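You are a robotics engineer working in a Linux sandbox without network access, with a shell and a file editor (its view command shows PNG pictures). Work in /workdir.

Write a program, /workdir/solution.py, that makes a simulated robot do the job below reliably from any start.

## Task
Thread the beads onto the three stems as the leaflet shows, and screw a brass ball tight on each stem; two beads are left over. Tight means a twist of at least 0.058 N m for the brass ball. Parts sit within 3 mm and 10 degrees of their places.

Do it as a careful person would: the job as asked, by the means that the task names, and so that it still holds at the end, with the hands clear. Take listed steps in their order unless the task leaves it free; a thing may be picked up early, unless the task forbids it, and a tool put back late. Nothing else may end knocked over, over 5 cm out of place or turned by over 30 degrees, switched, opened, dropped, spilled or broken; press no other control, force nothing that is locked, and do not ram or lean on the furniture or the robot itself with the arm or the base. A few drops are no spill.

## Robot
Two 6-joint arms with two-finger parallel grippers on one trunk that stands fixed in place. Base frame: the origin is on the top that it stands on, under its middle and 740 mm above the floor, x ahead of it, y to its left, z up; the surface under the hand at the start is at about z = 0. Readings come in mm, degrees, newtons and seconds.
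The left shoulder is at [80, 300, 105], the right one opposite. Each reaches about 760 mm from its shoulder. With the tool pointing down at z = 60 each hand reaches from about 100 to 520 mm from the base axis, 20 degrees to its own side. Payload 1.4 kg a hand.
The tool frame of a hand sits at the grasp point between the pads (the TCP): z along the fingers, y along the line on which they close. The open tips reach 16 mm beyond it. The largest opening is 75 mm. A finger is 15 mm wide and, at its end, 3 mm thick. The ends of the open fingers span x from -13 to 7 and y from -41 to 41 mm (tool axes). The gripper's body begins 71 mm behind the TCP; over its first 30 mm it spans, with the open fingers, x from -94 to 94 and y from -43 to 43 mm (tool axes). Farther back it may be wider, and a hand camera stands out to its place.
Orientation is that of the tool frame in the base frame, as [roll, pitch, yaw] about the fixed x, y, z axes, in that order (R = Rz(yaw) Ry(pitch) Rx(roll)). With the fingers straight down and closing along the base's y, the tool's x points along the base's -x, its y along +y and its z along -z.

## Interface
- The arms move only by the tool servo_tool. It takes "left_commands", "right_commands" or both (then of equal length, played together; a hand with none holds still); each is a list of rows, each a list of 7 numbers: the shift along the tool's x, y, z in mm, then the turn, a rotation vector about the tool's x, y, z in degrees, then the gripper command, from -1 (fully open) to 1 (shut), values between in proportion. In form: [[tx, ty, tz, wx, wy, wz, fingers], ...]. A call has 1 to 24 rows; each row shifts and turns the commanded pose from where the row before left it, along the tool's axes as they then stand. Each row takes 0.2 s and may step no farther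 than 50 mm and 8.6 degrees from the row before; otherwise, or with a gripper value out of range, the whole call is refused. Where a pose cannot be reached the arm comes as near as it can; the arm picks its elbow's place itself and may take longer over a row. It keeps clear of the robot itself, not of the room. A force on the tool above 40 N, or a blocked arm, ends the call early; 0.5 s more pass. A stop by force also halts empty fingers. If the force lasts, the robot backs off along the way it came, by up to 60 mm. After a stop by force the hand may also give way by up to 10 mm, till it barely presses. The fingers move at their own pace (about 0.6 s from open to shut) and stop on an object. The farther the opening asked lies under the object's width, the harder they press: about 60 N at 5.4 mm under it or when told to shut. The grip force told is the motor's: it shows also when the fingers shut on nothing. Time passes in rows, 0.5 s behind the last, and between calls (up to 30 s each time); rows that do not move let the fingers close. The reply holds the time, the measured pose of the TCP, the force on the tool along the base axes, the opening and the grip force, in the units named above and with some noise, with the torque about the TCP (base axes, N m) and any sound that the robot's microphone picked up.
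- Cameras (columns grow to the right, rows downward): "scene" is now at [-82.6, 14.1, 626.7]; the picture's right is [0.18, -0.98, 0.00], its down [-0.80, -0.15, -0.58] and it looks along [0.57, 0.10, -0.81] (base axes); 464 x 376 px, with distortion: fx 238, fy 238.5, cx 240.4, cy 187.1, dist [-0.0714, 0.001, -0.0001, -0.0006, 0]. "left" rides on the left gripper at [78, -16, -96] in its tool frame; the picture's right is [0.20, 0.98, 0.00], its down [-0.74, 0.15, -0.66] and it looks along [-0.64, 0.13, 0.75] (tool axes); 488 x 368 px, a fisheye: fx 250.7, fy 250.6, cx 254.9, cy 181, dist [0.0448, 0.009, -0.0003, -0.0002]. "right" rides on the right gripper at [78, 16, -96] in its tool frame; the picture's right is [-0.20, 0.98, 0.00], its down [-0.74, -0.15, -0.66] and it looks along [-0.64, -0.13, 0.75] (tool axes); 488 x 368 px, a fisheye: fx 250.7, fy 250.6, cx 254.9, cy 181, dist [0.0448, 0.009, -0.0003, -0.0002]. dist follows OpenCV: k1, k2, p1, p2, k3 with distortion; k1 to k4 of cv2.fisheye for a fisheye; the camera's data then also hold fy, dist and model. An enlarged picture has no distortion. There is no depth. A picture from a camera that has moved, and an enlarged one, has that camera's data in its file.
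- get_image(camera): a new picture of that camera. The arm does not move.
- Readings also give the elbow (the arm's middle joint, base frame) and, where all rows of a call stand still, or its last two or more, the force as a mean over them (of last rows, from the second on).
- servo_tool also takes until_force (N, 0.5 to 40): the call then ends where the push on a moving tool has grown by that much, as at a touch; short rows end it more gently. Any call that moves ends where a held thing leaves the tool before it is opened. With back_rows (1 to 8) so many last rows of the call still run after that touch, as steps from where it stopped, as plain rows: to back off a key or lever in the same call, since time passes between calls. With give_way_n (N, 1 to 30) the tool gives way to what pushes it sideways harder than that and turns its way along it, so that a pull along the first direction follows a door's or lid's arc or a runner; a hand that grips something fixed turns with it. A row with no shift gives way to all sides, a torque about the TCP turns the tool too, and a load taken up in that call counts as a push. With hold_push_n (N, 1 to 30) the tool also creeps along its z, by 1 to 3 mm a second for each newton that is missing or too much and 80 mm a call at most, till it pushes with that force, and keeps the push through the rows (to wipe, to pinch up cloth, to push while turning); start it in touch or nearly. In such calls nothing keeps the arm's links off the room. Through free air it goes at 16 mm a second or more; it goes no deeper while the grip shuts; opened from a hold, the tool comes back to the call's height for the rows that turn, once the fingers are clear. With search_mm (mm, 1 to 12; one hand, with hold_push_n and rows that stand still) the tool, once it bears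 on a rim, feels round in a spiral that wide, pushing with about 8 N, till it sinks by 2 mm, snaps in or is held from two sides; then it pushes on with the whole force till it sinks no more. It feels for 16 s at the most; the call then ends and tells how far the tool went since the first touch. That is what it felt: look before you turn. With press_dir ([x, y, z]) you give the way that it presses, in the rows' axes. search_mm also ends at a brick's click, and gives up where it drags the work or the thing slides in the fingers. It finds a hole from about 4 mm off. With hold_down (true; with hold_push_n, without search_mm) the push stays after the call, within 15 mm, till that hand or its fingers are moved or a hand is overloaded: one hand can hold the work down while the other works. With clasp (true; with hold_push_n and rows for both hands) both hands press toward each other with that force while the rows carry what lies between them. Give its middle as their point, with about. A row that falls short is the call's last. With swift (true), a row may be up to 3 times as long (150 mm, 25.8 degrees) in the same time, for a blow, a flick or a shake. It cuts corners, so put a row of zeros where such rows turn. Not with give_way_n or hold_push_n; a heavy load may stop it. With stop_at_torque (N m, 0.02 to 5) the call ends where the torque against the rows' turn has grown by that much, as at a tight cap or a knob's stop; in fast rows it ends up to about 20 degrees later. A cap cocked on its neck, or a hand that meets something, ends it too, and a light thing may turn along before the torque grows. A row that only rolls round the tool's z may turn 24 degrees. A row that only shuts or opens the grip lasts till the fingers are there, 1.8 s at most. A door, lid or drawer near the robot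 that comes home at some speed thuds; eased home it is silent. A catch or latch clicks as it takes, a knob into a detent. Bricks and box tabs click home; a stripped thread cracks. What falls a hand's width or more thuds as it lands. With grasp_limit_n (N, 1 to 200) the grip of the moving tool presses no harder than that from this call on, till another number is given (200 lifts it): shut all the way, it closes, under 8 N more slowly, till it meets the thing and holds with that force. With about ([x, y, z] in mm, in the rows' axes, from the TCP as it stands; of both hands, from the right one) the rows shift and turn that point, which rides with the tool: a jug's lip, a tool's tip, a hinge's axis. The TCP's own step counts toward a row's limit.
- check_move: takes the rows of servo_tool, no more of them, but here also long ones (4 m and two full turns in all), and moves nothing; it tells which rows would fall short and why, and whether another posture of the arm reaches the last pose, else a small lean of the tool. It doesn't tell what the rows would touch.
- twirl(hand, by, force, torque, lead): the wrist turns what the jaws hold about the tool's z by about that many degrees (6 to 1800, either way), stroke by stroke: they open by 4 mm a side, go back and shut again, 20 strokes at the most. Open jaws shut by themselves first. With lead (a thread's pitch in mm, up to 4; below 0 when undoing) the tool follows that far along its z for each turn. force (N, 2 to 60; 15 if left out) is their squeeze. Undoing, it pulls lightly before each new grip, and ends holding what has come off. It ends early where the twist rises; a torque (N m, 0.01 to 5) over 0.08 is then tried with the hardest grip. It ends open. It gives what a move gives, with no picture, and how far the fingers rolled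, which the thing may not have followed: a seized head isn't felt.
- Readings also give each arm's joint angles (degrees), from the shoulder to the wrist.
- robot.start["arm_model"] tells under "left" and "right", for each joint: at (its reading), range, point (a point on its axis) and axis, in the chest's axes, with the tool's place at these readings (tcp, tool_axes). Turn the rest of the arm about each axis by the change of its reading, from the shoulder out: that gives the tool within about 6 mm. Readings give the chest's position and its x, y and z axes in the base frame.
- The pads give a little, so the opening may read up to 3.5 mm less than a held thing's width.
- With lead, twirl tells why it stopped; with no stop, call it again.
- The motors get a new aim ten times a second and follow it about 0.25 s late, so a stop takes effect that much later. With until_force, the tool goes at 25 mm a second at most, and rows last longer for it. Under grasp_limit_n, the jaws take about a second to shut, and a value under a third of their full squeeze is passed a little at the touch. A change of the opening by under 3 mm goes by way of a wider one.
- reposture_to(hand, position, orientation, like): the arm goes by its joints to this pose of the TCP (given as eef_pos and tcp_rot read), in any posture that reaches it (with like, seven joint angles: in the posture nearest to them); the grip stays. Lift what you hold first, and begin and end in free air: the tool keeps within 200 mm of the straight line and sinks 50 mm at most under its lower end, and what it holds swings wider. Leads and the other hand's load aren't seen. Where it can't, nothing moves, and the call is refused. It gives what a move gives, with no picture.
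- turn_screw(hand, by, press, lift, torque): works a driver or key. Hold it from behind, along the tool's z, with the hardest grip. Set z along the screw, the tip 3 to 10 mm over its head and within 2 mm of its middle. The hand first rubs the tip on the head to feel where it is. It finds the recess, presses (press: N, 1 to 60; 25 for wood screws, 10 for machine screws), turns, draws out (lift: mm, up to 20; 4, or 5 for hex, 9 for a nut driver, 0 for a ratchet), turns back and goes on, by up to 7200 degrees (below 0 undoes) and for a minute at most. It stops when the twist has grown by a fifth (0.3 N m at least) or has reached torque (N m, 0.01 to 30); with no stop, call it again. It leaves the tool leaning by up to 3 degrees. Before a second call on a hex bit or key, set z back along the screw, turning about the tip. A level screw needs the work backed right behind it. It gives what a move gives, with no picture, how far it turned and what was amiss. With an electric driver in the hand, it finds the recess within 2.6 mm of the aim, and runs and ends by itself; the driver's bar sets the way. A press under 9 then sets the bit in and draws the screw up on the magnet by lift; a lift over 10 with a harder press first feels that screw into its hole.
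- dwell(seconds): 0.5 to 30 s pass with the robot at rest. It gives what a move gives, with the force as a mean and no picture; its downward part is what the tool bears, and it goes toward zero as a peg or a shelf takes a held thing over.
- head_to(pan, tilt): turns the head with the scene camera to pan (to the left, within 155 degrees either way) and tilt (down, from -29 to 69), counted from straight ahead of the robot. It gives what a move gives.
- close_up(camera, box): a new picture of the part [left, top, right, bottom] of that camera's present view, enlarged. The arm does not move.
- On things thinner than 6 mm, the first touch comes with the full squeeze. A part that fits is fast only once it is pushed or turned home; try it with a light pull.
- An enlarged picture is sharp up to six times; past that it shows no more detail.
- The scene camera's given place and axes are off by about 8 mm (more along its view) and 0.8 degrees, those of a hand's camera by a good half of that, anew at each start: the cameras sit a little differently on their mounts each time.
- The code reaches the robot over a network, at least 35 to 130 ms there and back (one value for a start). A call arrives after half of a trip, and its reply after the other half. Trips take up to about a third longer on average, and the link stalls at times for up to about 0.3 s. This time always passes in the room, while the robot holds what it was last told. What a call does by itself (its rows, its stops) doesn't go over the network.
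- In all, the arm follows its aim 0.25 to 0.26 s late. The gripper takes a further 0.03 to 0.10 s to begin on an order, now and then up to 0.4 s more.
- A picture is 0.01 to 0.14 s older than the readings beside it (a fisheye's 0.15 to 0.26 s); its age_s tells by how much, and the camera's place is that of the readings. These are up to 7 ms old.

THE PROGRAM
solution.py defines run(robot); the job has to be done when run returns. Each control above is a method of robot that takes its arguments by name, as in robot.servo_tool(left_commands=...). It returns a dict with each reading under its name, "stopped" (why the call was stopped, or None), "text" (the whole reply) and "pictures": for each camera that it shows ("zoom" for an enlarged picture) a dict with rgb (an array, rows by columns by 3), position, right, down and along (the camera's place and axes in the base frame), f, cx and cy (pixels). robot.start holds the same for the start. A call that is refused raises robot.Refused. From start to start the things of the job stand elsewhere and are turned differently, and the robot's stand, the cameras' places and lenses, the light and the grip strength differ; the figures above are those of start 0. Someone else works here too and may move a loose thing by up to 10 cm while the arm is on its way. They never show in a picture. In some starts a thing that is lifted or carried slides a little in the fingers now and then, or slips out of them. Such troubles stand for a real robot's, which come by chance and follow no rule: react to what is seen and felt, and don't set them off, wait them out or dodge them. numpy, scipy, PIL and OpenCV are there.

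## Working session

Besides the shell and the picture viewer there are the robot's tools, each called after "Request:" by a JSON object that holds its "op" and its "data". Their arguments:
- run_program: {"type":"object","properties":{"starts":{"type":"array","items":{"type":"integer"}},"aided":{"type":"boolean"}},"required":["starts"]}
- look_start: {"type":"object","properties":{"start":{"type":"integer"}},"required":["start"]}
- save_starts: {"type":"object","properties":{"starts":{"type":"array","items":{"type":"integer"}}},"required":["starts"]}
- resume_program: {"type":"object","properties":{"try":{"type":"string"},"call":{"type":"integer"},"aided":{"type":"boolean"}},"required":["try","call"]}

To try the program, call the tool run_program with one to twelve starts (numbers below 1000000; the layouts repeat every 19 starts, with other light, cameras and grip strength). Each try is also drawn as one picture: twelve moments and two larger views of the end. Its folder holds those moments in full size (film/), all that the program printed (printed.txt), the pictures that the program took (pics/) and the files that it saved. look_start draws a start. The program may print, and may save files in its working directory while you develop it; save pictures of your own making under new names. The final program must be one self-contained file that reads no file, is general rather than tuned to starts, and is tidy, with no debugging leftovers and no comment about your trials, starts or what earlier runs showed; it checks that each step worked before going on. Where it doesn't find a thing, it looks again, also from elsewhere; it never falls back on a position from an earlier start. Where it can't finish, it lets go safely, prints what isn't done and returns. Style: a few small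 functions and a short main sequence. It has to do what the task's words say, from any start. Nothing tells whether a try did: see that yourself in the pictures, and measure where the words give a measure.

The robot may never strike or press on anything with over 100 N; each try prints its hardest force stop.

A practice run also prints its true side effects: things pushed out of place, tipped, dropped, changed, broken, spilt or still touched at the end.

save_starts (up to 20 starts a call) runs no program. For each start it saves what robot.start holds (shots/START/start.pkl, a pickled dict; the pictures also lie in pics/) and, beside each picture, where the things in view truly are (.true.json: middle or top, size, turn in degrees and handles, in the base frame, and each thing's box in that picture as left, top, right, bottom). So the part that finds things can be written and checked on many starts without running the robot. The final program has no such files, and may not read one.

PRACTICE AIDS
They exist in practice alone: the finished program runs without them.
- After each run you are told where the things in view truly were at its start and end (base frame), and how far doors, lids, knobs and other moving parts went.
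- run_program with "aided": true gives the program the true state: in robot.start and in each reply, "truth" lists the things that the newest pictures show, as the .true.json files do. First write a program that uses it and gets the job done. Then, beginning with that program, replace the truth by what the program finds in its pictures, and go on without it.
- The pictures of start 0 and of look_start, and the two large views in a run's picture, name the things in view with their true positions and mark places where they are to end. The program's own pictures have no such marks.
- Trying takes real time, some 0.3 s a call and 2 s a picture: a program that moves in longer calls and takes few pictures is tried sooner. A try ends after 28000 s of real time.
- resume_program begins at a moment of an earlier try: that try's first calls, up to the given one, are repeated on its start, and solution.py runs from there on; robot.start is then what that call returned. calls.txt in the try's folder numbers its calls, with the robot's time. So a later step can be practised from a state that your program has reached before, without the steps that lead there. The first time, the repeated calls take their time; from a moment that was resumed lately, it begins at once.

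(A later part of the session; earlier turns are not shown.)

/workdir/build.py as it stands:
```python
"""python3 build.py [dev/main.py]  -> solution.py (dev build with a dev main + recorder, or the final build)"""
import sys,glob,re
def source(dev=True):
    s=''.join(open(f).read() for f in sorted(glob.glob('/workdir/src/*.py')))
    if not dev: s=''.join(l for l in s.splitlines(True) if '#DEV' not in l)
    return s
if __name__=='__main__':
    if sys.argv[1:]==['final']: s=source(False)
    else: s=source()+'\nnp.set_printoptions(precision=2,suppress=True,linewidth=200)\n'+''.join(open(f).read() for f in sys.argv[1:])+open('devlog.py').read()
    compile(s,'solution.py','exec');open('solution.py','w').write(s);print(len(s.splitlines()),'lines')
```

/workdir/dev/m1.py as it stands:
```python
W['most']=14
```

```bash
cd /workdir && cat src/g_plan.py src/h_move.py
```

```text
# ---------------------------------------------------------------- planning

PAD_MIDDLE = np.array([0, 0, 9.0])  # in the tool's frame
PAD_POINTS = grid(np.arange(-7.5, 9, 1.5), [0], np.arange(9, 18, 1.3))
PAD_MARGINS = (PAD_POINTS @ [[-1, 0, 0.73], [0, 0, 0], [0, -1, -0.73]] + [7, 16, 14.7]).min(1)  # to the pad's nearest edge
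LEANS, YAWS = np.arange(-40, 41, 5), np.arange(-180, 180, 10)
SQUEEZE, GAP = 15, 8  # N of grip; mm between a stem's tip and the part that waits above it
STROKE = 120  # degrees by which the hand turns a ball between two grips
SIGHT = unit(np.array([-0.29, 0, 1]))  # the middle of what a hand's camera sees beside the fingers, in the tool's frame
SLACK = 2.5  # mm of the hand's room that may be given up where there is no other way
FAR = 510  # mm of reach beyond which a hand errs more
Way = namedtuple("Way", "cost lack tool held width arm")


def hand_points(width):
    """Points on the hand in the tool's frame, and the room that each should keep."""
    fingers = [(x, side * (width / 2 + y), z) for z in (16, 11, 5, -2, -10, -20, -32, -45, -58) for side in (-1, 1)
               for x in np.linspace(7, z - 20.2, int((27 - z) / 14) + 2) for y in (0, np.interp(z, (-70, -10, 16), (30, 8.5, 3.5)))]
    body = [grid(np.linspace(-94, 20, 7), np.linspace(-43, 43, 5), (-71, -101)), grid((-20, 20), (-64, 64), (-71, -85))]
    camera, wrist = grid((40, 60, 78, 94), (-32, -16, 0, 16, 32), (-74, -110)), lathe([(32, z) for z in range(-110, -240, -25)], 8) - 44 * X
    points = np.vstack([fingers, *body, camera, wrist])
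    return points, np.interp(points[:, 2], (-70, -30, 16), (11, 6, 1.2))


def room_for(table, tools, width, but=None):
    """By how many mm the hand clears the obstacles at these tool poses, beyond its room; a lack counts less where that is wide."""
    points, room = hand_points(width)
    spare = table.clearance(apply(tools, points), but) - room
    return np.maximum(spare, spare * np.sqrt(room.min() / room)).min(-1)


def reach_cost(arm, *poses):
    """A cost that grows as any of these tool poses brings a joint near its limit, or the first the camera near the arm's foot."""
    q, margin = arm.joints_for(poses[0])
    for pose in poses[1:]:
        margin = np.minimum(margin, arm.joints_for(pose, q)[1])
    camera = (poses[0] @ arm.mount())[..., :3, 3]
    cramped = np.maximum(np.minimum(160 - norm(camera[..., :2] - arm.points[0, :2], axis=-1), 85 - camera[..., 2]), 0)
    return np.where(margin > 3, 12 / np.maximum(margin, 3) + (arm.reach(poses[0]) / 350) ** 3 + cramped / 4, np.inf)


def way_cost(arm, tools):
    """A cost that grows with the way from where the tool is now."""
    shift, twist = apart(arm.tool(), tools)
    return shift / 400 + twist / 200


def approach(tools):
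    """Tool poses from which the hand looks at a thing and comes down on it."""
    return frame(tools[..., :3, 3] - 15 * tools[..., :3, 2] + 35 * UP, tools[..., :3, :3])


def poised(arm, tools):
    """Whether the hand is about where it comes down from to these tool poses."""
    return within(arm.tool(), approach(tools), 28, 25)


def grasp_turns(thing):
    """Tool orientations whose fingers close across a thing's hole or on a bead's two ends."""
    axes = thing.pose[:3, :3]
    lead = axes[:, 0] if abs(axes[2, 2]) > 0.99 else axes[:, 2]
    turns = leaning(*grid(YAWS + np.degrees(np.arctan2(lead[1], lead[0])), LEANS).T)
    along = np.abs(turns[:, :, 1] @ axes)
    firm = (along[:, 2] < (0.55 if thing.shape in ("round", "ball") else 0.15)) | (along[:, 2] > 0.99) & (thing.shape != "ball")
    return turns[firm & ((along.max(1) > 0.99) | (thing.shape != "cube"))]


def grasp_for(table, thing, rotation):
    """The best place of the pads and opening of the fingers for taking a thing in this orientation, and what room it lacks."""
    usable = PAD_MARGINS > (-1.6 if thing.shape == "cube" else 2.3)
    tools, span = frame(thing.centre - PAD_POINTS[usable] @ rotation.T, rotation), thing.span(rotation[:, 1])
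    cramped = np.maximum(105 - cdist(tools[:, :2, 3], COLUMNS[:, :2]).min(1), 0)
    costs, options = 0.15 * (7 - PAD_MARGINS[usable]) ** 2 + 0.8 * cramped, []
    for width, penalty in ((span + 14, 0), (span + 6, 4)):
        room = np.minimum(room_for(table, tools, width, thing), room_for(table, tools, span, thing))
        best = np.argmin(costs + (room < 0) * (20 - 3 * room) + 1e3 * (room < -SLACK))
        lack = -min(room[best], room_for(table, approach(tools[best]), width, thing), 0)
        options.append(Way(costs[best] + penalty + 4 * lack, lack, tools[best], thing.seen_from(tools[best]), width, None))
        if not lack:
            return options[-1]
    return min(options, key=lambda way: way.cost)


def upright(held):
    """The tool's pose about the thing that it holds, when that stands on end."""
    grip = held.pose @ frame(rotation=turn(180 * X * (held.shape != "ball" and held.pose[2, 2] > 0)))
    yaw = yaw_of(inv(grip))
    return frame(rotation=turn(((yaw + 45) % 90 - 45 - yaw if held.shape == "cube" else -yaw) * UP)) @ inv(grip)


def lean_of(tool):
    return np.degrees(np.arctan2(-tool[2, 0], -tool[2, 2]))


def yaw_of(tool):
    return np.degrees(np.arctan2(-tool[0, 1], tool[1, 1]))


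def over_stem(arm, table, held, stem):
    """Tool poses, one for each yaw, that stand a held part on a stem's tip, and a cost for each."""
    shape = held.shape
    tools = frame(table.tip(stem) - BOTTOM[shape] * UP, table.base[:3, :3] @ turn(YAWS[:, None] * UP)) @ upright(held)
    lowest = shifted(tools, -THREADED[shape] * UP)
    room = room_for(table, lowest, WIDTHS[shape] + 12, stem)
    fits = (room > 1) & (2 < lean_of(tools[0]) < 42) & (abs(held.pose[1, 2]) < 0.7)
    costs = reach_cost(arm, lowest, shifted(tools, 40 * UP)) + np.where(fits, 3 / (1 + np.abs(room)), np.inf)
    endwise = np.abs(tools[:, :3, 1] @ table.base[:3, 0])  # the camera sees the base best from its long side
    return tools, costs + 3 * endwise ** 4 + 3 * (shape == "cube") * (YAWS % 90 != 0) + 10 * arm.shuns(tools)


def around_ball(table, stem, yaws):
    """Tool poses that have the ball on a stem between the pads."""
    turns = leaning(yaws, 25)
    return frame(table.tip(stem) + 10 * UP - turns @ PAD_MIDDLE, turns)


def best_stroke(arms, table, stem):
    """The arm that turns the ball on a stem best, and the yaw at which its strokes end."""
    tools = around_ball(table, stem, YAWS)
    room = room_for(table, tools, WIDTHS["ball"] + 12, stem)
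    costs = np.where(room > 2, 3 / (1 + np.abs(room)), np.inf) + [reach_cost(arm, tools) + way_cost(arm, tools).min() for arm in arms]
    costs = np.lib.stride_tricks.sliding_window_view(costs, STROKE // 10 + 1, axis=1).max(-1)
    side, first = np.unravel_index(costs.argmin(), costs.shape)
    return arms[side], YAWS[first]


def viewpoints(arms, table, place, distance, slant):
    """Arms and tool poses from which a hand's camera sees a place at about this distance and slant, each from a new side."""
    turns, options = leaning(*grid(YAWS[::2], LEANS[::2]).T), []
    sights = place - np.arange(30, 130, 10)[:, None] * (turns @ SIGHT)[:, None]
    turns = turns[table.clearance(sights + 25 * UP).min(1) > 3]
    for arm, farther in itertools.product(arms, (0, 70)):
        tools = frame(place - turns @ (arm.mount()[:3, 3] + (distance + farther) * SIGHT), turns)
        costs = reach_cost(arm, tools) + way_cost(arm, tools) + np.abs(angle(turns @ SIGHT, -UP) - slant) / 10 + farther / 70
        free = (room_for(table, tools, 75) > 12) & (costs < np.inf)
        options += zip(costs[free], itertools.repeat(arm), tools[free])
    while options:
        _, arm, tool = min(options, key=lambda option: option[0])
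        options = [option for option in options if angle(option[2][:3, :3] @ SIGHT, tool[:3, :3] @ SIGHT) > 25]
        yield arm, tool


def free_spot(arm, table, on_end):
    """A level place with nothing around it and with room for the hand to stand a part on end, or else to take it up from lying.

    A part on end should be within the other arm's reach if this one hardly reaches the stems.
    """
    spots = np.array([(x, y, table.surface([x, y, 0])) for x in range(130, 440, 15) for y in range(-390, 391, 15)], float)
    rings = spots[:, None] + lathe([(radius, 3) for radius in (0, 8, 16, 24, 32)], 16)
    free = (table.clearance(rings) > 2.4).all(1) & (table.clearance(rings - 6 * UP) < 0).all(1)
    crowding = -table.clearance(spots[:, None] + lathe([(60, 25), (90, 40), (120, 40)], 16)).mean(1)
    tried = (cdist(spots, np.reshape(arm.shunned, (-1, 4, 4))[:, :3, 3]) < 50).any(1)
    shoulders = arm.points[0, :2] * [[1, 1], [1, -1]]
    own, other = cdist(shoulders, spots[:, :2])
    hand_over = on_end and cdist(shoulders[:1], apply(table.base, STEM_TIPS)[:, :2]).max() > 460
    costs = np.abs(own - 265) if on_end else np.interp(own, (0, 290, 600), (1200, 0, 200))
    costs += 3 * hand_over * np.maximum(other - 490, 0) + 20 * crowding + 200 * tried + 1e4 * ~free
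    best = np.argsort(costs)[:60]
    turns = swing(X, (spots[best] - arm.points[0]) * [1, 1, 0])[:, None] @ (leaning(YAWS[::2], -40) if on_end else leaning(0, 40))
    tools = frame(spots[best, None] + 13 * UP - turns @ PAD_MIDDLE, turns)
    lacks = reach_cost(arm, tools) - np.minimum(room_for(table, tools, 30) - 1, 0)
    return spots[best[np.argmin(costs[best] + 40 * lacks.min(1))]]


def on_spot(arm, table, held, spot, manner):
    """Tool poses that set a held part down "on end", "lying" or "anyhow", and a cost for each; lying, its foot should point at the arm."""
    shape, width = held.shape, held.span(Y) + 10
    if manner == "on end":
        tipping = np.degrees(np.arctan(FACES.get(shape, 7) / -BOTTOM[shape]))
        poses = frame(rotation=turn(np.outer([0, -0.35, 0.35, -0.55, 0.55, -0.72, 0.72], tipping * Y))) @ upright(held)
    else:
        poses = frame(rotation=leaning(0, LEANS)) @ frame(-held.centre)
    points, room = hand_points(width)
    heights = 1 - apply(poses @ held.pose, POINTS[shape])[..., 2].min(1)
    falls = np.maximum((room - apply(poses, points)[..., 2]).max(1) + 0.1 - heights, 0)
    tools = frame(spot + (heights + falls)[:, None] * UP, turn(YAWS[:, None] * UP)[:, None]) @ poses
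    cosines = (tools @ held.pose)[..., :3, 2] @ np.c_[UP, unit((spot - arm.points[0]) * [1, 1, 0])]
    tilts, aside = np.moveaxis(np.degrees(np.arccos(np.clip(cosines if shape == "ball" else np.abs(cosines), -1, 1))), -1, 0)
    costs = falls + np.where(tilts < 45, tilts / 6, 5 + np.abs(tilts - 85) / 5 + aside ** 2 / 200)
    costs += np.maximum(angle(poses[:, :3, 2], -UP) - 30, 0) / 3 + reach_cost(arm, tools, approach(tools))
    fits = (room_for(table, tools, width) > 0) & (falls < (20 if manner == "anyhow" else 1.5)) & ((tilts > 78) | (manner != "lying"))
    return tools.reshape(-1, 4, 4), np.where(fits, costs, np.inf).ravel()


def ways(arms, thing, grasp, placings, leans):
    """The ways to take a thing for which placings(arm, held) offers a pose, roughly the best first.

    grasp(k) is the way, if any, for the thing's k-th grasp turn; leans bounds the hand's lean once the thing stands on end.
    """
    turns = grasp_turns(thing)
    tools = frame(thing.centre - turns @ PAD_MIDDLE, turns)
    lean, askew = np.array([lean_of(upright(thing.seen_from(tool))) for tool in tools]), np.abs(turns[:, :, 1] @ thing.pose[:3, 2])
    costs = np.minimum(((lean - 20) / 10) ** 2, 4 + np.abs(lean) / 30) + 6 * askew
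    costs[(lean < leans[0]) | (lean > leans[1])] = np.inf
    options = [(cost, arm, k) for arm in arms for k, cost in
               enumerate(costs + reach_cost(arm, tools, approach(tools)) + way_cost(arm, tools) + 4 * ~poised(arm, tools)) if cost < np.inf]
    known, found = {}, []
    for cost, arm, k in sorted(options, key=lambda option: option[0]):
        key = arm, *np.round(thing.pose[:3, 2] @ turns[k] * 15)
        way = known.get(key, 0) < np.inf and grasp(k)
        if way and key not in known:
            known[key] = placings(arm, way.held)[1].min()
        if way and known[key] < np.inf:
            found.append(way._replace(cost=way.cost + cost + known[key], arm=arm))
        if len(found) == 25:
            yield from sorted(found, key=lambda way: way.cost)
            found = []
    yield from sorted(found, key=lambda way: way.cost)


def plans(teams, table, thing, stem):
    """Ways to take a thing, by one team of arms after the other, and with the pose's doubt in mm that each must allow for.

    Those that lead to its stem come before those that only lay it better; far and tight ones come last.
    """
    turns, spot = grasp_turns(thing), functools.cache(lambda arm, on_end: free_spot(arm, table, on_end))
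    grasps = functools.cache(lambda k: grasp_for(table, thing, turns[k]))
    aims = [(lambda arm, held: over_stem(arm, table, held, stem), (7, 36)),
            (lambda arm, held: on_spot(arm, table, held, spot(arm, True), "on end"), (-90, 90)),
            (lambda arm, held: on_spot(arm, table, held, spot(arm, False), "lying"), (-180, 180))]
    offered = set()
    for arms, (farthest, slack, doubt), aim in itertools.product(teams, ((FAR, 0, 7), (np.inf, 0, 7), (np.inf, SLACK, 2)), aims):
        for way in ways(arms, thing, lambda k: grasps(k).lack <= slack and grasps(k), *aim):
            if way.arm.reach(way.tool) < farthest and (way.arm, way.held, doubt) not in offered:
                offered.add((way.arm, way.held, doubt))
                yield way, doubt


def route(arm, table, goal):
    """Joint waypoints to goal over the lowest raised poses that clear all things, and if may be the robot too; none if no poses do."""
    points = np.vstack([hand_points(arm.width)[0], PAD_MIDDLE + lathe(arc(16, 16, n=5), 8)])

    def raised(q, height):
        tool = arm.tool(q)
        rise, reach = max(height - tool[2, 3], 0), arm.reach(tool)
        high, margin = arm.joints_for(shifted(tool, rise * UP + max(190 - reach, 0) * arm.outward(tool)), q)
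        if margin < 3 and reach > 400:  # far out, only the shoulder gives the height
            high = q + rise / arm.slopes(q)[2, 1] * SHOULDER
        return np.clip(high, *(arm.limits + [3, -3]).T)

    def room(way, body):
        legs = apply(arm.tool(np.linspace([arm.q, *way[:2]], way, 40)), points)
        up, across, down = table.clearance(legs, body=body).min((0, 2))
        return round(min(up, 0) + min(across, 14) + min(down, 0))
    options = []
    for height in (0, 80, 120, 160, 190, 220, 260, 300):
        way = [raised(arm.q, height), raised(goal, height), goal]
        options.append((min(room(way, []), 8), room(way, OWN_BODY), way))
        if options[-1][1] >= 14:
            break
    to_things, _, way = max(options, key=lambda option: option[:2])
    if to_things < 8: print("   route", [o[:2] for o in options])  #DEV
    return way if to_things > 0 else []


# ---------------------------------------------------------------- moves

class Setback(Exception):
    """A step that didn't work."""


def move(arm, waypoints, pace=40, rest=6):
    stopped = arm.follow(waypoints, pace, rest)
    if not stopped and not within(arm.forward(arm.q), arm.forward(waypoints[-1]), 20 if rest else 35, 12):
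        stopped = "the arm fell short of its aim"
        arm.aim_here()
    if stopped:
        raise Setback(stopped)


def travel(arm, table, tool):
    """Go to a tool pose, around the obstacles."""
    goal, margin = arm.joints_for(tool)
    if margin < 0:
        raise Setback("a pose is out of reach")
    arm.aim_here()
    way = route(arm, table, goal)
    if not way:
        raise Setback("there is no clear way to a pose")
    for before, q, after in zip([arm.q, *way], way, way[1:]):
        if min(norm(q - before), norm(after - q)) > 1:
            move(arm, [q], rest=0)
    move(arm, [goal])


def straight(arm, tool, pace=12):
    """Go to a tool pose along a straight line."""
    start = arm.tool()
    shares = np.linspace(0, 1, int(norm((tool - start)[:3, 3]) / pace) + 2)[1:, None]
    poses = frame(start[:3, 3] + shares * (tool - start)[:3, 3], turn(shares * rotvec(tool[:3, :3] @ start[:3, :3].T)) @ start[:3, :3])
    q, margins = arm.joints_for(poses, arm.q)
    if margins.min() < -20:
        raise Setback("a pose is out of reach")
    move(arm, np.clip(q, *arm.limits.T), pace + 1)


def nudge(arm, point, goal, tolerance):
    """Bring a point of the tool to goal, mostly by the wrist, which moves most finely; returns whether it got there."""
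    ease = np.array([0.02, 0.01, 0.03, 1, 1, 0])
    for _ in range(5):
        miss = (goal - apply(arm.tool(), point)) / tolerance
        print("   nudge", miss * tolerance)  #DEV
        if norm(miss) < 1:
            return True
        slopes = jacobian(lambda q: apply(arm.tool(q), point) / tolerance, arm.q)
        stopped = arm.creep(ease * (slopes.T @ np.linalg.solve(slopes * ease @ slopes.T + 0.02 * np.eye(3), miss)))
        if stopped:
            raise Setback(stopped)
    return norm((goal - apply(arm.tool(), point)) / tolerance) < 2


def lower(arm, point, height):
    """Lower a point of the tool by the shoulder alone, which keeps it in line, until it is there or something bears it."""
    def step():
        return (height - apply(arm.tool(), point)[2]) / arm.slopes(arm.q)[2, 1] * SHOULDER
    stopped = arm.follow([arm.q + step()], pace=4, rest=3)
    for _ in range(2):
        print("   lowered", apply(arm.tool(), point)[2] - height, (arm.aim - arm.q - arm.lead(arm.q, 1))[1])  #DEV
        if not stopped and step()[1] > 0.2 and (arm.aim - arm.q - arm.lead(arm.q, 1))[1] < 0.8:
            stopped = arm.creep(step())
    if stopped:
        raise Setback(stopped)


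def swivel(arm, table, stem, yaw, **options):
    """Swing the hand about the ball on a stem to this yaw; returns whether the twist rose on the way."""
    yaws = np.linspace(yaw_of(arm.tool()), yaw, int(abs(yaw - yaw_of(arm.tool())) / 6.8) + 2)[1:]
    stopped = arm.follow(arm.joints_for(around_ball(table, stem, yaws), arm.q)[0], **options)
    if stopped and "torque" not in stopped:
        raise Setback(stopped)
    return bool(stopped)


def park(arm, table):
    """Stand aside, out of the other arm's way and of the scene camera's view."""
    side = np.sign(arm.points[0, 1])
    tool = frame([195, 534 * side, 220], leaning(60 * side, 20))
    if norm((arm.tool() - tool)[:3, 3]) > 30:
        travel(arm, table, tool)


def make_way(arms, arm, table):
    park(arms[arm is arms[0]], table)


def can_reach(arms, arm, table, tools, margin=7):
    """Whether the arm, once the other has made way, can go through these tool poses and margin mm nearer to itself.

    The robot keeps clear of itself only by its readings, so the joints' true angles are checked too.
    """
    tools = np.array(tools)
    if arm.shuns(tools).any():
        return False
    make_way(arms, arm, table)
    first, *others = arm.joints_for(tools)[0]
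    nearer = arm.joints_for(shifted(tools, -margin * (arm.outward(tools) + 0.4 * UP)))[0]
    truly = np.clip(nearer + arm.errors[OFFSETS], *(arm.limits + [3, -3]).T)
    way = route(arm, table, first)
    return bool(way) and arm.can_follow([*way, *others, *nearer[::-1], *truly])


@contextlib.contextmanager
def trying(arm, tool):
    """If what follows ends in a setback, the arm shuns this tool pose from then on."""
    try:
        yield
    except Setback:
        arm.shunned.append(tool)
        raise


def shut_on(arm, shape, width, squeeze=SQUEEZE):
    """Close the fingers gently and check that a thing of this width is between them."""
    before = arm.width
    arm.set_width(0, grasp_limit_n=squeeze)
    print("   shut", shape, arm.width, arm.reply[arm.side + "_grip_force"])  #DEV
    if not -4.3 < arm.width - width < 2.2:
        arm.set_width(before)
        raise Setback(f"the fingers didn't close on the {shape}")
```

```bash
cd /workdir && cat src/i_look.py src/j_job.py
```

```text
# ---------------------------------------------------------------- looks

ARM_ERROR = 11  # mm by which a hand may err far from the base, where the scene camera's places are truer
BASE_VIEWS = [  # the hand's yaw, distance, height and lean for looks at the base
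    (50, 120, 200, 25), (75, 170, 130, 35), (20, 100, 210, 20), (45, 20, 200, 25), (35, 140, 190, 30), (60, 90, 200, 25)]
Look = namedtuple("Look", "arm things error")  # what a thing may be, and how far off the arm sees it


def survey(arms, table):
    """Find the base, the leaflet and the loose things with the scene camera."""
    robot = arms[0].robot
    for arm in arms:
        park(arm, table)
    lens = robot.get_image(camera="scene")["pictures"]["scene"]
    eye = camera_pose(lens) if table.eye is None else table.eye

    def zoom(middle, half):
        return close_up(robot, "scene", lens, apply(inv(eye), middle + grid((-1, 1), (-1, 1), (-1, 1)) * half))
    tiles = [zoom(middle, (125, 185, 0)) for middle in grid((190, 400, -20), (330, 0, -330), [10])]
    middle = dark_block(plan_view(tiles, eye)[0])
    picture = zoom(middle + 60 * UP, (65, 125, 65))
    found = fit_base(picture, eye, frame(middle, table.base[:3, :3]), table.threaded(frame()), table.eye is None)
    if not found:
        raise Setback("the base is not to be seen")
    plan, missed = plan_view(tiles, found[1])
    if table.eye is None:
        table.board, table.leaflet = found[0], leaflet_foot(plan, found[0])
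    table.base, table.eye = found
    table.note_things(plan, missed | cover(plan, [apply(inv(camera_pose(plan)), limb) for arm in arms for limb in arm.limbs()]))
    print("survey", table.base[:3, 3], rotvec(table.base[:3, :3]), len(table.sightings), [(s[0].kind, s[0].centre.round(), round(s[0].score), round(angle(s[0].pose[:3, 2], UP))) for s in table.sightings])  #DEV
    import os; os.makedirs("fits", exist_ok=True); SHOWN.append("plan"); cv2.imwrite(f"fits/{len(SHOWN):03d}_plan.jpg", plan["rgb"][..., ::-1])  #DEV


def visit(arms, table, place, distance, slant, count=1):
    """Bring a hand's camera to so many viewpoints of a place, one after the other; yields the arm."""
    reachable = ((arm, tool) for arm, tool in viewpoints(arms, table, place, distance, slant) if can_reach(arms, arm, table, [tool]))
    for arm, tool in itertools.islice(reachable, count):
        with trying(arm, tool):
            travel(arm, table, tool)
        yield arm


def look_around(arms, table):
    """Look for the loose things anew, by the scene camera and then all over the table by the hands'; yields after each look."""
    yield survey(arms, table)
    for place in sorted(grid((40, 190, 340, 490), range(-340, 341, 170), [10]), key=lambda place: norm(place - table.base[:3, 3])):
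        for arm in visit(arms, table, place, 330, 20):
            yield table.note_things(*plan_view([hand_picture(arm, place + grid((-80, 80), (-85, 85), [0]), 12)], arm.camera()))


def calibrate(arm, table):
    """Learn how the arm's readings err, from its own fingertips and from the base seen from several sides."""
    side = np.sign(arm.points[0, 1])
    travel(arm, table, frame([300, 300 * side, 220], leaning(0, 40)))
    mounts = views = 0
    for width in (70, 50, 60, 40):
        if mounts < 2:
            arm.set_width(width)
            mounts += calibrate_mount(arm)
    for yaw, distance, height, lean in BASE_VIEWS:
        tool = frame(table.base[:3, 3] + turn(-side * yaw * UP) @ [-distance, 0, height], leaning(-side * yaw, lean))
        if views < 4 and arm.joints_for(tool)[1] > 3:
            travel(arm, table, tool)
            views += calibrate_on_base(arm, table.base, (20, 8, 3, 2) if views else (70, 25, 8, 3, 2), table.threaded())
    print("calibrated", arm.side, mounts, views, arm.errors)  #DEV
    if not mounts or views < 3:
        raise Setback(f"the {arm.side} hand's camera doesn't make out its fingers and the base")


def sight_base(arm, table):
    """Check that the base is where it was, and correct the arm's errors by it."""
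    hiding = table.threaded() + ([apply(arm.tool() @ arm.held.pose, 1.15 * POINTS[arm.held.shape])] if arm.held else [])
    if not any(calibrate_on_base(arm, table.base, reaches, hiding) for reaches in ((16, 8, 3, 2), (6, 3, 2), (30, 12, 6, 3, 2))):
        raise Setback("the base is not where it was")


def arm_error(table, before, thing):
    """By how much a hand errs that sees a thing where it does, if the scene camera has placed it at before."""
    rests = [(in_line(table.eye[:3, 3], before, level + thing.extent(-UP)), level) for level in LEVELS]
    error = min([thing.centre - rest for rest, level in rests if level in table.surfaces(rest, 3)], key=norm, default=0 * UP)
    share = np.clip(norm(before - table.base[:3, 3]) / 100 - 1, 0, 1)  # near the base, the hand sees truly
    return error * [share, share, 1] * (norm(error[:2]) < ARM_ERROR)  # beyond that, the thing has moved


def look_at(arm, table, thing):
    """Renew a thing's sighting from close by; the look holds no things if nothing is there."""
    picture, camera = hand_picture(arm, [thing.centre], 35), arm.camera()
    scale, hidden = picture["f"] / apply(inv(camera), thing.centre)[2], finger_mask(arm, picture)
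    seen = [(on_plane(picture, camera, middle, thing.centre[2]), colour) for colour, mask in colour_masks(picture, scale).items()
            for middle in patches(mask & (hidden == 0), scale)]

    def aside(place):
        return norm(np.cross(place - thing.centre, unit(thing.centre - camera[:3, 3])))
    place, colour = min([s for s in seen if aside(s[0]) < 25], default=(thing.centre, thing.kind[0]),
                        key=lambda s: aside(s[0]) + 25 * (not may_look(thing.kind, s[1])))
    places = [place] + [thing.centre] * bool(aside(place) > 4)
    things = recognise(picture, camera, hidden, table.guesses(colour, camera[:3, 3], places, 18), ON_TABLE, faith=4, enough=62)
    sketch(picture, camera, things[0], "look", len(seen), things[0].centre - thing.centre, round(angle(things[0].pose[:3, 2], UP)), [(" ".join(t.kind), round(t.score)) for t in things])  #DEV
    CHECK(arm, things[0], "look", thing)  #DEV
    table.forget(thing)
    if things[0].score < CLEAR:
        return Look(arm, [], 0 * UP)
    place, error = things[0].centre, arm_error(table, thing.centre, things[0])
    for each in things:
        each.pose = shifted(each.pose, -error)
    table.add(things)
    return Look(arm, things, np.clip(place - things[0].centre, -ARM_ERROR, ARM_ERROR))


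def look_in_hand(arm):
    """Measure anew how the held part lies between the pads, if it is clearly seen; returns whether it is."""
    held = arm.held
    picture, camera = hand_picture(arm, [apply(arm.tool(), held.centre)], 24), arm.mount()
    near = int(camera[1, 3] > 0)
    finger = [apply(inv(camera), solids(arm.width)[near]) for solids in (fingertips, finger_roots)]
    hidden = cv2.dilate(cover(picture, finger), np.ones((7, 7)))
    rotation, play = held.pose[:3, :3], {"round": 15, "ball": 15, "disc": 6, "cube": 1}.get(held.shape, 3)
    if held.shape == "cube":
        rotation = rotation @ swing(np.round(rotation[1] * 0.75), rotation[1])
    turns = turn(np.outer(sorted(range(-176, 180, 4), key=abs), Y)) @ rotation
    others = RESTING["round"][np.abs(RESTING["round"][:, 1, 2]) < play / 15]
    centres = (held.centre + np.outer((0, -3.5, 3.5), unit(held.centre - camera[:3, 3]))) * [1, 0, 1] + 0.2 * Y
    guesses = np.vstack([frame(centres, turns[:, None]).reshape(-1, 4, 4), frame(centres[0], others[:0 if held.shape == "cube" else None])])
    thing = recognise(picture, camera, hidden, {held.kind: guesses}, (4, 0.3, 4, play, 15, play), faith=12, enough=55)[0]
    CHECK(arm, thing, "hand", held)  #DEV
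    sketch(picture, camera, thing, "in hand", round(thing.score), thing.centre, "moved", thing.centre - held.centre, round(angle(thing.pose[:3, 2], held.pose[:3, 2]), 1))  #DEV
    if thing.score > CLEAR:
        arm.held = thing
    return thing.score > CLEAR


def on_stem(arm, table, kind, place):
    """The part that the hand's camera sees near a place on a stem, or None; both are in the base's frame."""
    picture, camera = hand_picture(arm, [apply(table.base, place)], 24), inv(table.base) @ arm.camera()
    guesses = frame(place, RESTING[kind[1]][:15 if kind[1] == "cube" else 1])
    thing = recognise(picture, camera, finger_mask(arm, picture), {kind: guesses}, (1.5, 1.5, 3, 6, 6, 20), faith=4, enough=-np.inf)[0]
    sketch(picture, camera, thing, "on stem", round(thing.score), thing.centre - place)  #DEV
    return thing if thing.score > 1.8 * CLEAR else None
def sketch(picture, camera, thing, tag, *values):  #DEV
    pose = inv(camera) @ thing.pose; none = np.zeros(picture["rgb"].shape[:2], np.uint8)  #DEV
    pixels = np.vstack([outline(picture, points, pose, none, 6)[1] for points in features(thing.shape, pose)])  #DEV
    DEBUG[:] = [pixels, np.ones(len(pixels))]; show(picture, tag, *values)  #DEV
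def CHECK(*a): pass  #DEV


# ---------------------------------------------------------------- the job

ATTEMPTS = 6
TIGHT = 0.08  # N m of twist at which a stroke ends


def choose(arms, table, things, stem, look, hurry):
    """One of these things and the best way to take it, or None for the way.

    A hand that has just seen one of them comes first; in a hurry, so does any way for which it is poised.
    """
    for thing in sorted(things, key=lambda thing: thing not in look.things):
        teams = [[look.arm], [arms[look.arm is arms[0]]]] if thing in look.things else [arms]
        options = plans(teams, table, thing, stem)
        for way, doubt in sorted(options, key=lambda option: not poised(option[0].arm, option[0].tool)) if hurry else options:
            known = thing in look.things and way.arm is look.arm
            tool = shifted(way.tool, look.error * known)
            if can_reach(arms, way.arm, table, [approach(tool), tool], 2 if known and poised(way.arm, tool) else doubt):
                return thing, way._replace(tool=tool)
    return things[0], None


def go_to_part(arms, table, kind, stem):
    """Bring a hand above a loose part of this kind; returns the part and the way to take it."""
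    look, looks = Look(None, [], 0 * UP), look_around(arms, table)
    for turn_number in range(8):
        if not table.loose(kind) and not any(table.loose(kind) for _ in looks):
            raise Setback(f"no {' '.join(kind)} is to be seen")
        thing, way = choose(arms, table, table.loose(kind), stem, look, hurry=turn_number > 2)
        if way: print("  plan", thing.centre, round(angle(thing.pose[:3, 2], UP)), way.arm.side, round(way.cost, 1), np.round([yaw_of(way.tool), lean_of(way.tool)]), way.held.centre, way.width, look.error, "lack", round(way.lack, 1))  #DEV
        if way and thing in look.things and way.arm is look.arm and poised(way.arm, way.tool):
            return thing, way
        if way:
            way.arm.set_width(way.held.span(Y) + 14)
            with trying(way.arm, way.tool):
                travel(way.arm, table, approach(way.tool))
        looker = way.arm if way else thing not in look.things and next(visit(arms, table, thing.centre, 180, 30), None)
        if not looker:
            raise Setback(f"there is no way to take the {' '.join(kind)}")
        look = look_at(looker, table, thing)
    raise Setback(f"the {' '.join(kind)} doesn't come into clear view")


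def come_down(arm, tool, point, tolerance):
    """Go down to a tool pose near the table, the last millimetres slowly."""
    straight(arm, shifted(tool, 5 * UP))
    nudge(arm, point, apply(tool, point) + 5 * UP, np.array([tolerance, tolerance, 4]))
    nudge(arm, point, apply(tool, point), np.array([tolerance, tolerance, 1]))


def grasp(table, thing, way):
    """Take a thing and lift it clear."""
    arm = way.arm
    if abs(arm.width - way.width) > 2:
        arm.set_width(way.width)
    if not within(arm.tool(), approach(way.tool), 6, 5):
        straight(arm, approach(way.tool), 20)
    come_down(arm, way.tool, way.held.centre, 1.6)
    held = way.held.seen_from(inv(way.tool) @ arm.tool())
    if norm(held.centre - way.held.centre) > 5:
        raise Setback(f"the hand doesn't get down to the {' '.join(thing.kind)}")
    shut_on(arm, held.shape, held.span(Y))
    arm.held = held
    table.forget(thing)
    straight(arm, approach(way.tool))


def let_go(arm, spare):
    arm.set_width(arm.held.span(Y) + spare)
    arm.held = None


def set_down(arms, arm, table):
    """Put the held part on a free spot, on end if that can be done."""
    held = arm.held
    for manner in ("on end", "lying", "anyhow"):
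        tools, costs = on_spot(arm, table, held, free_spot(arm, table, manner == "on end"), manner)
        for tool in tools[np.argsort(costs)[:np.isfinite(costs).sum()]]:
            if can_reach(arms, arm, table, [approach(tool), tool]):
                print("  set down", manner, apply(tool, held.centre).round(), round(angle((tool @ held.pose)[:3, 2], UP)), np.round([yaw_of(tool), lean_of(tool)]))  #DEV
                with trying(arm, tool):
                    travel(arm, table, approach(tool))
                    come_down(arm, tool, held.centre, 5)
                let_go(arm, 10)
                pose = frame(apply(tool, held.centre)) if manner == "on end" else tool @ held.pose
                table.add([Thing(held.kind, pose, CLEAR)])
                return straight(arm, approach(tool))
    raise Setback(f"there is no way to set the {' '.join(held.kind)} down")


def fetch(arms, table, kind, stem):
    """Take a part so that it can go onto a stem, by way of the table if it lies badly; returns the arm that holds it."""
    for _ in range(4):
        thing, way = go_to_part(arms, table, kind, stem)
        with trying(way.arm, way.tool):
            grasp(table, thing, way)
        if look_in_hand(way.arm) and over_stem(way.arm, table, way.arm.held, stem)[1].min() < np.inf:
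            return way.arm
        set_down(arms, way.arm, table)
    way.arm.shunned.append(way.tool)
    raise Setback(f"the {' '.join(kind)} won't stand on end")


def mouth(arm):
    """The lower end of the held part's hole, in the tool's frame."""
    return apply(arm.held.pose, BOTTOM[arm.held.shape] * np.sign((arm.tool() @ arm.held.pose)[2, 2]) * UP)


def line_up(arm, table, stem, offset):
    """Bring the held part's hole just above a stem's tip, so that the shoulder's arc leads onto it; returns whether it did."""
    tip = table.tip(stem)
    tools, costs = over_stem(arm, table, arm.held, stem)
    if costs.min() == np.inf:
        raise Setback(f"the {' '.join(arm.held.kind)} lies askew in the fingers")
    tool = tools[np.argmin(costs + way_cost(arm, tools) / 2)]
    print("  hover", np.round([yaw_of(tool), lean_of(tool)]))  #DEV
    with trying(arm, tool):
        travel(arm, table, shifted(tool, (max(STEM_TIPS[:, 2]) + 20 - tip[2]) * UP))
        sight_base(arm, table)
        straight(arm, shifted(tool, GAP * UP))
        sight_base(arm, table)
    seen = look_in_hand(arm)
    point = mouth(arm) + offset * unit(arm.held.centre - arm.mount()[:3, 3])
    at, arc_way = apply(arm.tool(), point), jacobian(lambda q: apply(arm.tool(q), point), arm.q)[:, 1]
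    goal = tip - 1.5 * UP + arc_way * (at[2] - tip[2] + 1.5) / arc_way[2]
    print("   tilt", round(angle((arm.tool() @ arm.held.pose)[:3, 2], UP), 1), "gap", round(at[2] - tip[2], 1))  #DEV
    level = abs((arm.tool() @ arm.held.pose)[2, 2]) > 0.995
    return seen and level and at[2] > tip[2] + 2 and norm(goal - at) < 9 and nudge(arm, point, goal, np.array([0.6, 0.6, 20]))


def thread(arm, table, stem):
    """Lower the held part over a stem; where it meets the tip, try farther from the camera and nearer to it."""
    tip, depth, offsets = table.tip(stem), THREADED[arm.held.shape], [0.6, 2.6, -1.4]
    for _ in range(5):
        if offsets and line_up(arm, table, stem, offsets[0]):
            lower(arm, mouth(arm), tip[2] - depth)
            seen = look_in_hand(arm)
            miss = apply(arm.tool(), mouth(arm)) - tip
            print("   threaded", miss, round(angle((arm.tool() @ arm.held.pose)[:3, 2], UP), 1))  #DEV
            if seen and norm(miss[:2]) < 4 and miss[2] < -0.6 * depth and abs((arm.tool() @ arm.held.pose)[2, 2]) > 0.96:
                return
            straight(arm, shifted(arm.tool(), (2 * GAP - miss[2]) * UP), 6)
            offsets.pop(0)
    raise Setback(f"the {' '.join(arm.held.kind)} doesn't go onto its stem")


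def note_on_stem(lookers, table, kind, stem):
    """Add a part to a stem's stack if one of these arms sees it there; returns whether one did."""
    place = table.next_place(stem, kind[1])
    for arm in lookers:
        thing = on_stem(arm, table, kind, place + 3.5 * UP * (kind == BALL))
        if thing:
            table.stacks[stem].append(Thing(kind, frame(place, thing.pose[:3, :3])))
            return True
    return False


def put_on_stem(arms, table, again, kind, stem):
    """Take a part, put it on its stem and see that it is there."""
    def others():
        return visit(arms, table, apply(table.base, table.next_place(stem, kind[1])), 180, 45, 2)
    if again and note_on_stem(others(), table, kind, stem):
        return
    arm = fetch(arms, table, kind, stem)
    thread(arm, table, stem)
    let_go(arm, 12)
    straight(arm, shifted(arm.tool(), 35 * UP))
    if not note_on_stem(itertools.chain([arm], others()), table, kind, stem):
        raise Setback(f"the {' '.join(kind)} is not on its stem")


def turn_until_tight(arm, table, stem, end):
    """Turn the ball between the fingers clockwise, stroke by stroke, until two strokes in a row end early on the twist."""
    firm = 0
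    for stroke in range(36):
        swivel(arm, table, stem, end + STROKE)
        print("   stroke", stroke, apply(arm.tool(), PAD_MIDDLE) - table.tip(stem), arm.aim - arm.q)  #DEV
        shut_on(arm, "ball", WIDTHS["ball"], SQUEEZE + 2 * max(stroke - 22, 0))
        try:
            rose = swivel(arm, table, stem, end, stop_at_torque=TIGHT)
        finally:
            print("   turned", round(end + STROKE - yaw_of(arm.tool())), apply(arm.tool(), PAD_MIDDLE) - table.tip(stem), arm.reply[arm.side + "_ft_torque"])  #DEV
            arm.set_width(WIDTHS["ball"] + 11)
        firm = firm + 1 if rose and yaw_of(arm.tool()) > end + STROKE - 45 else 0
        if firm == 2:
            return
    raise Setback("the brass ball doesn't get tight")


def tighten(arms, table, again, kind, stem):
    """Screw the ball on a stem tight and see that it bears on the beads."""
    arm, end = best_stroke(arms, table, stem)
    tools = around_ball(table, stem, end + np.arange(0, STROKE + 1, 10))
    endwise = np.abs(tools[:, :3, 1] @ table.base[:3, 0])
    tool = tools[np.argmin(5 * endwise + reach_cost(arm, shifted(tools, 50 * UP)) + 10 * arm.shuns(tools))]
    print("  strokes", arm.side, end, round(yaw_of(tool)))  #DEV
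    make_way(arms, arm, table)
    arm.set_width(WIDTHS["ball"] + 11)
    with trying(arm, tool):
        travel(arm, table, shifted(tool, 50 * UP))
        sight_base(arm, table)
        straight(arm, shifted(tool, 22 * UP))
        sight_base(arm, table)
        straight(arm, tool)
        turn_until_tight(arm, table, stem, end)
        swivel(arm, table, stem, yaw_of(tool))
        straight(arm, shifted(tool, 30 * UP))
        sight_base(arm, table)
    place = table.stacks[stem][-1].centre
    ball = on_stem(arm, table, kind, place)
    if not ball or ball.centre[2] > place[2] + 2.5:
        raise Setback("the brass ball doesn't bear on the beads")


def get_ready(arms, table, again):
    """Find everything and learn the arms' errors."""
    if table.eye is None:
        arms[0].robot.head_to(pan=(0, 10, -10)[again % 3], tilt=58)
    survey(arms, table)
    for arm in arms:
        calibrate(arm, table)
        park(arm, table)


def clear_hands(arms, table):
    """Lift the hands, see how things stand, and put down what is still held."""
    for arm in arms:
        if arm.held and arm.width < arm.held.span(Y) - 6:
            let_go(arm, 14)
        if arm.tool()[2, 3] < 180:
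            with contextlib.suppress(Setback):
                straight(arm, shifted(arm.tool(), 30 * UP))
    try:
        if table.eye is not None:
            survey(arms, table)
    finally:
        for arm in arms:
            if arm.held:
                set_down(arms, arm, table)


def persist(arms, table, step, *what):
    """Carry out a step, anew after each setback; it is told how many there were. Returns whether it was done."""
    for again in range(ATTEMPTS):
        try:
            STEP(arms, table, step, what, again)  #DEV
            if again:
                clear_hands(arms, table)
            step(arms, table, again, *what)
            return True
        except (Setback, arms[0].robot.Refused) as why:
            print("Setback:", why)
    return False


def stand_clear(arms, table, again):
    """Put down what is still held and park both hands."""
    if any(arm.held or arm.tool()[2, 3] < 150 for arm in arms):
        clear_hands(arms, table)
    for arm in arms:
        park(arm, table)


def run(robot):
    arms, table = [Arm(robot, side) for side in ("left", "right")], Table()
    steps = [(put_on_stem, kind, stem) for stem in range(3) for kind in STACKS[stem]]
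    steps += [(step, BALL, stem) for stem in (2, 0, 1) for step in (put_on_stem, tighten)]  # the lowest first, for room
    steps = CUT(steps)  #DEV
    if persist(arms, table, get_ready):
        while steps and persist(arms, table, *steps[0]):
            steps.pop(0)
    persist(arms, table, stand_clear)
    for step, kind, stem in steps:
        print("Not done: the", *kind, "is not", "tight on" if step is tighten else "on", "the", ("left", "middle", "right")[stem], "stem")
def STEP(*a): pass  #DEV
def CUT(steps): return steps  #DEV
```

```bash
cd /workdir && export OMP_NUM_THREADS=1 OPENBLAS_NUM_THREADS=1 && rm -rf src_bak10 && cp -r src src_bak10 && python3 build.py dev/state.py dev/m1.py
```

```text
1741 lines
```

Request:
{"op": "run_program", "data": {"starts": [315,316,318], "aided": true}}

```text
start 315: the program ran to its end; ended at 1950 s after 1028 calls; force stops 0; side effects: none; picture: runs/040_start315/film.png
truly, at the start (base frame, mm): orange disc bead middle [212.0, 96.0, 11.0], turned -68.0 degrees; teal round bead middle [230.0, -221.0, 21.0], turned -180.0 degrees; yellow barrel bead middle [405.0, -400.0, 8.0], turned -176.0 degrees; white round bead middle [439.0, -316.0, 21.0], turned -38.0 degrees; red double-cone bead middle [308.0, 40.0, 22.0], turned -90.0 degrees; blue barrel bead middle [308.0, -230.0, 25.0], turned -90.0 degrees; white cube bead middle [308.0, 150.0, 20.0], turned -90.0 degrees; red round bead middle [275.0, 192.0, 21.0], turned -49.0 degrees; teal barrel bead middle [255.0, -285.0, 25.0], turned -90.0 degrees; yellow double-cone bead middle [432.0, 87.0, 22.0], turned -92.0 degrees; teal disc bead middle [282.0, -398.0, 6.0], turned -75.0 degrees; blue cube bead middle [334.0, 103.0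, 20.0], turned -94.0 degrees; yellow round bead middle [340.0, -291.0, 21.0], turned 156.0 degrees; white disc bead middle [420.0, -257.0, 18.0], turned 2.0 degrees; orange round bead middle [404.0, 141.0, 21.0], turned 60.0 degrees; brass ball middle [208.0, -97.0, 13.0], turned -152.0 degrees
truly, at the end (base frame, mm): red double-cone bead middle [315.0, -40.0, 116.0], turned -81.0 degrees; white cube bead middle [315.0, -96.0, 69.0], turned -174.0 degrees; red round bead middle [315.0, -95.0, 86.0], turned 8.0 degrees; yellow double-cone bead middle [316.0, -95.0, 129.0], turned -114.0 degrees; blue cube bead middle [315.0, -151.0, 55.0], turned -91.0 degrees; orange round bead middle [315.0, -152.0, 100.0], turned 26.0 degrees; brass ball middle [315.0, -151.0, 122.0], turned -162.0 degrees; brass ball middle [315.0, -95.0, 151.0], turned -177.0 degrees; brass ball middle [316.0, -39.0, 139.0], turned -120.0 degrees; red barrel bead middle [255.0, -340.0, 25.0], turned -90.0 degrees
real s 3076 05:37:17

start 316: the program ran to its end; ended at 2050 s after 1000 calls; force stops 0; side effects: none; picture: runs/040_start316/film.png
truly, at the start (base frame, mm): orange disc bead middle [266.0, 162.0, 18.0], turned -121.0 degrees; teal round bead middle [200.0, -137.0, 10.0], turned 64.0 degrees; yellow barrel bead middle [430.0, -265.0, 25.0], turned -25.0 degrees; white round bead middle [412.0, -231.0, 21.0], turned 177.0 degrees; red double-cone bead middle [291.0, 75.0, 22.0], turned -173.0 degrees; blue barrel bead middle [345.0, -181.0, 25.0], turned 94.0 degrees; white cube bead middle [308.0, 200.0, 20.0], turned -90.0 degrees; red round bead middle [206.0, 233.0, 9.0], turned 48.0 degrees; teal barrel bead middle [255.0, -235.0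, 25.0], turned -90.0 degrees; yellow double-cone bead middle [361.0, 145.0, 22.0], turned -90.0 degrees; teal disc bead middle [308.0, -290.0, 18.0], turned -90.0 degrees; blue cube bead middle [308.0, 145.0, 20.0], turned -90.0 degrees; yellow round bead middle [305.0, -218.0, 21.0], turned -91.0 degrees; white disc bead middle [414.0, -108.0, 18.0], turned 175.0 degrees; orange round bead middle [410.0, 287.0, 9.0], turned -34.0 degrees; brass ball middle [390.0, -21.0, 25.0], turned 25.0 degrees
truly, at the end (base frame, mm): orange disc bead middle [315.0, 10.0, 41.0], turned -162.0 degrees; red double-cone bead middle [315.0, 11.0, 116.0], turned -163.0 degrees; white cube bead middle [314.0, -45.0, 69.0], turned -91.0 degrees; teal barrel bead middle [315.0, -45.0, 107.0], turned -35.0 degrees; yellow double-cone bead middle [315.0, -45.0, 129.0], turned -122.0 degrees; blue cube bead middle [314.0, -101.0, 55.0], turned -91.0 degrees; white disc bead middle [315.0, -101.0, 86.0], turned 124.0 degrees; orange round bead middle [315.0, -102.0, 100.0], turned -135.0 degrees; brass ball middle [314.0, -101.0, 122.0], turned -85.0 degrees; brass ball middle [315.0, 11.0, 139.0], turned -85.0 degrees; brass ball middle [315.0, -45.0, 151.0], turned 69.0 degrees; red barrel bead middle [255.0, -290.0, 25.0], turned -90.0 degrees
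14 the base is not where it was
real s 3221 05:39:42

start 318: the program ran to its end; ended at 2053 s after 1039 calls; force stops 1, the hardest at 40 N; side effects: none; picture: runs/040_start318/film.png
truly, at the start (base frame, mm): orange disc bead middle [255.0, 45.0, 18.0], turned -90.0 degrees; teal round bead middle [189.0, -291.0, 10.0], turned 136.0 degrees; yellow barrel bead middle [410.0, -443.0, 13.0], turned -121.0 degrees; white round bead middle [416.0, -344.0, 21.0], turned -3.0 degrees; red double-cone bead middle [308.0, -10.0, 22.0], turned -90.0 degrees; blue barrel bead middle [308.0, -280.0, 25.0], turned -90.0 degrees; white cube bead middle [308.0, 100.0, 20.0], turned -90.0 degrees; red round bead middle [255.0, 100.0, 21.0], turned -90.0 degrees; teal barrel bead middle [194.0, -342.0, 8.0], turned 87.0 degrees; yellow double-cone bead middle [468.0, 48.0, 22.0], turned 130.0 degrees; teal disc bead middle [272.0, -430.0, 18.0], turned -106.0 degrees; blue cube bead middle [308.0, 45.0, 20.0], turned -90.0 degrees; yellow round bead middle [308.0, -335.0, 21.0], turned -90.0 degrees; white disc bead middle [416.0, -256.0, 18.0], turned -166.0 degrees; orange round bead middle [346.0, 218.0, 9.0], turned 25.0 degrees; brass ball middle [393.0, 95.0, 25.0], turned 18.0 degrees
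truly, at the end (base frame, mm): red double-cone bead middle [315.0, -90.0, 116.0], turned -82.0 degrees; white cube bead middle [315.0, -146.0, 69.0], turned -180.0 degrees; red round bead middle [314.0, -146.0, 86.0], turned -113.0 degrees; yellow double-cone bead middle [314.0, -145.0, 129.0], turned 119.0 degrees; blue cube bead middle [314.0, -202.0, 55.0], turned -180.0 degrees; orange round bead middle [314.0, -202.0, 100.0], turned -79.0 degrees; brass ball middle [315.0, -90.0, 139.0], turned -23.0 degrees; brass ball middle [315.0, -202.0, 122.0], turned -18.0 degrees; brass ball middle [315.0, -146.0, 151.0], turned 90.0 degrees; red barrel bead middle [255.0, -390.0, 25.0], turned -90.0 degrees
11 the blue cube doesn't go onto its stem
real s 3260 05:40:21
```

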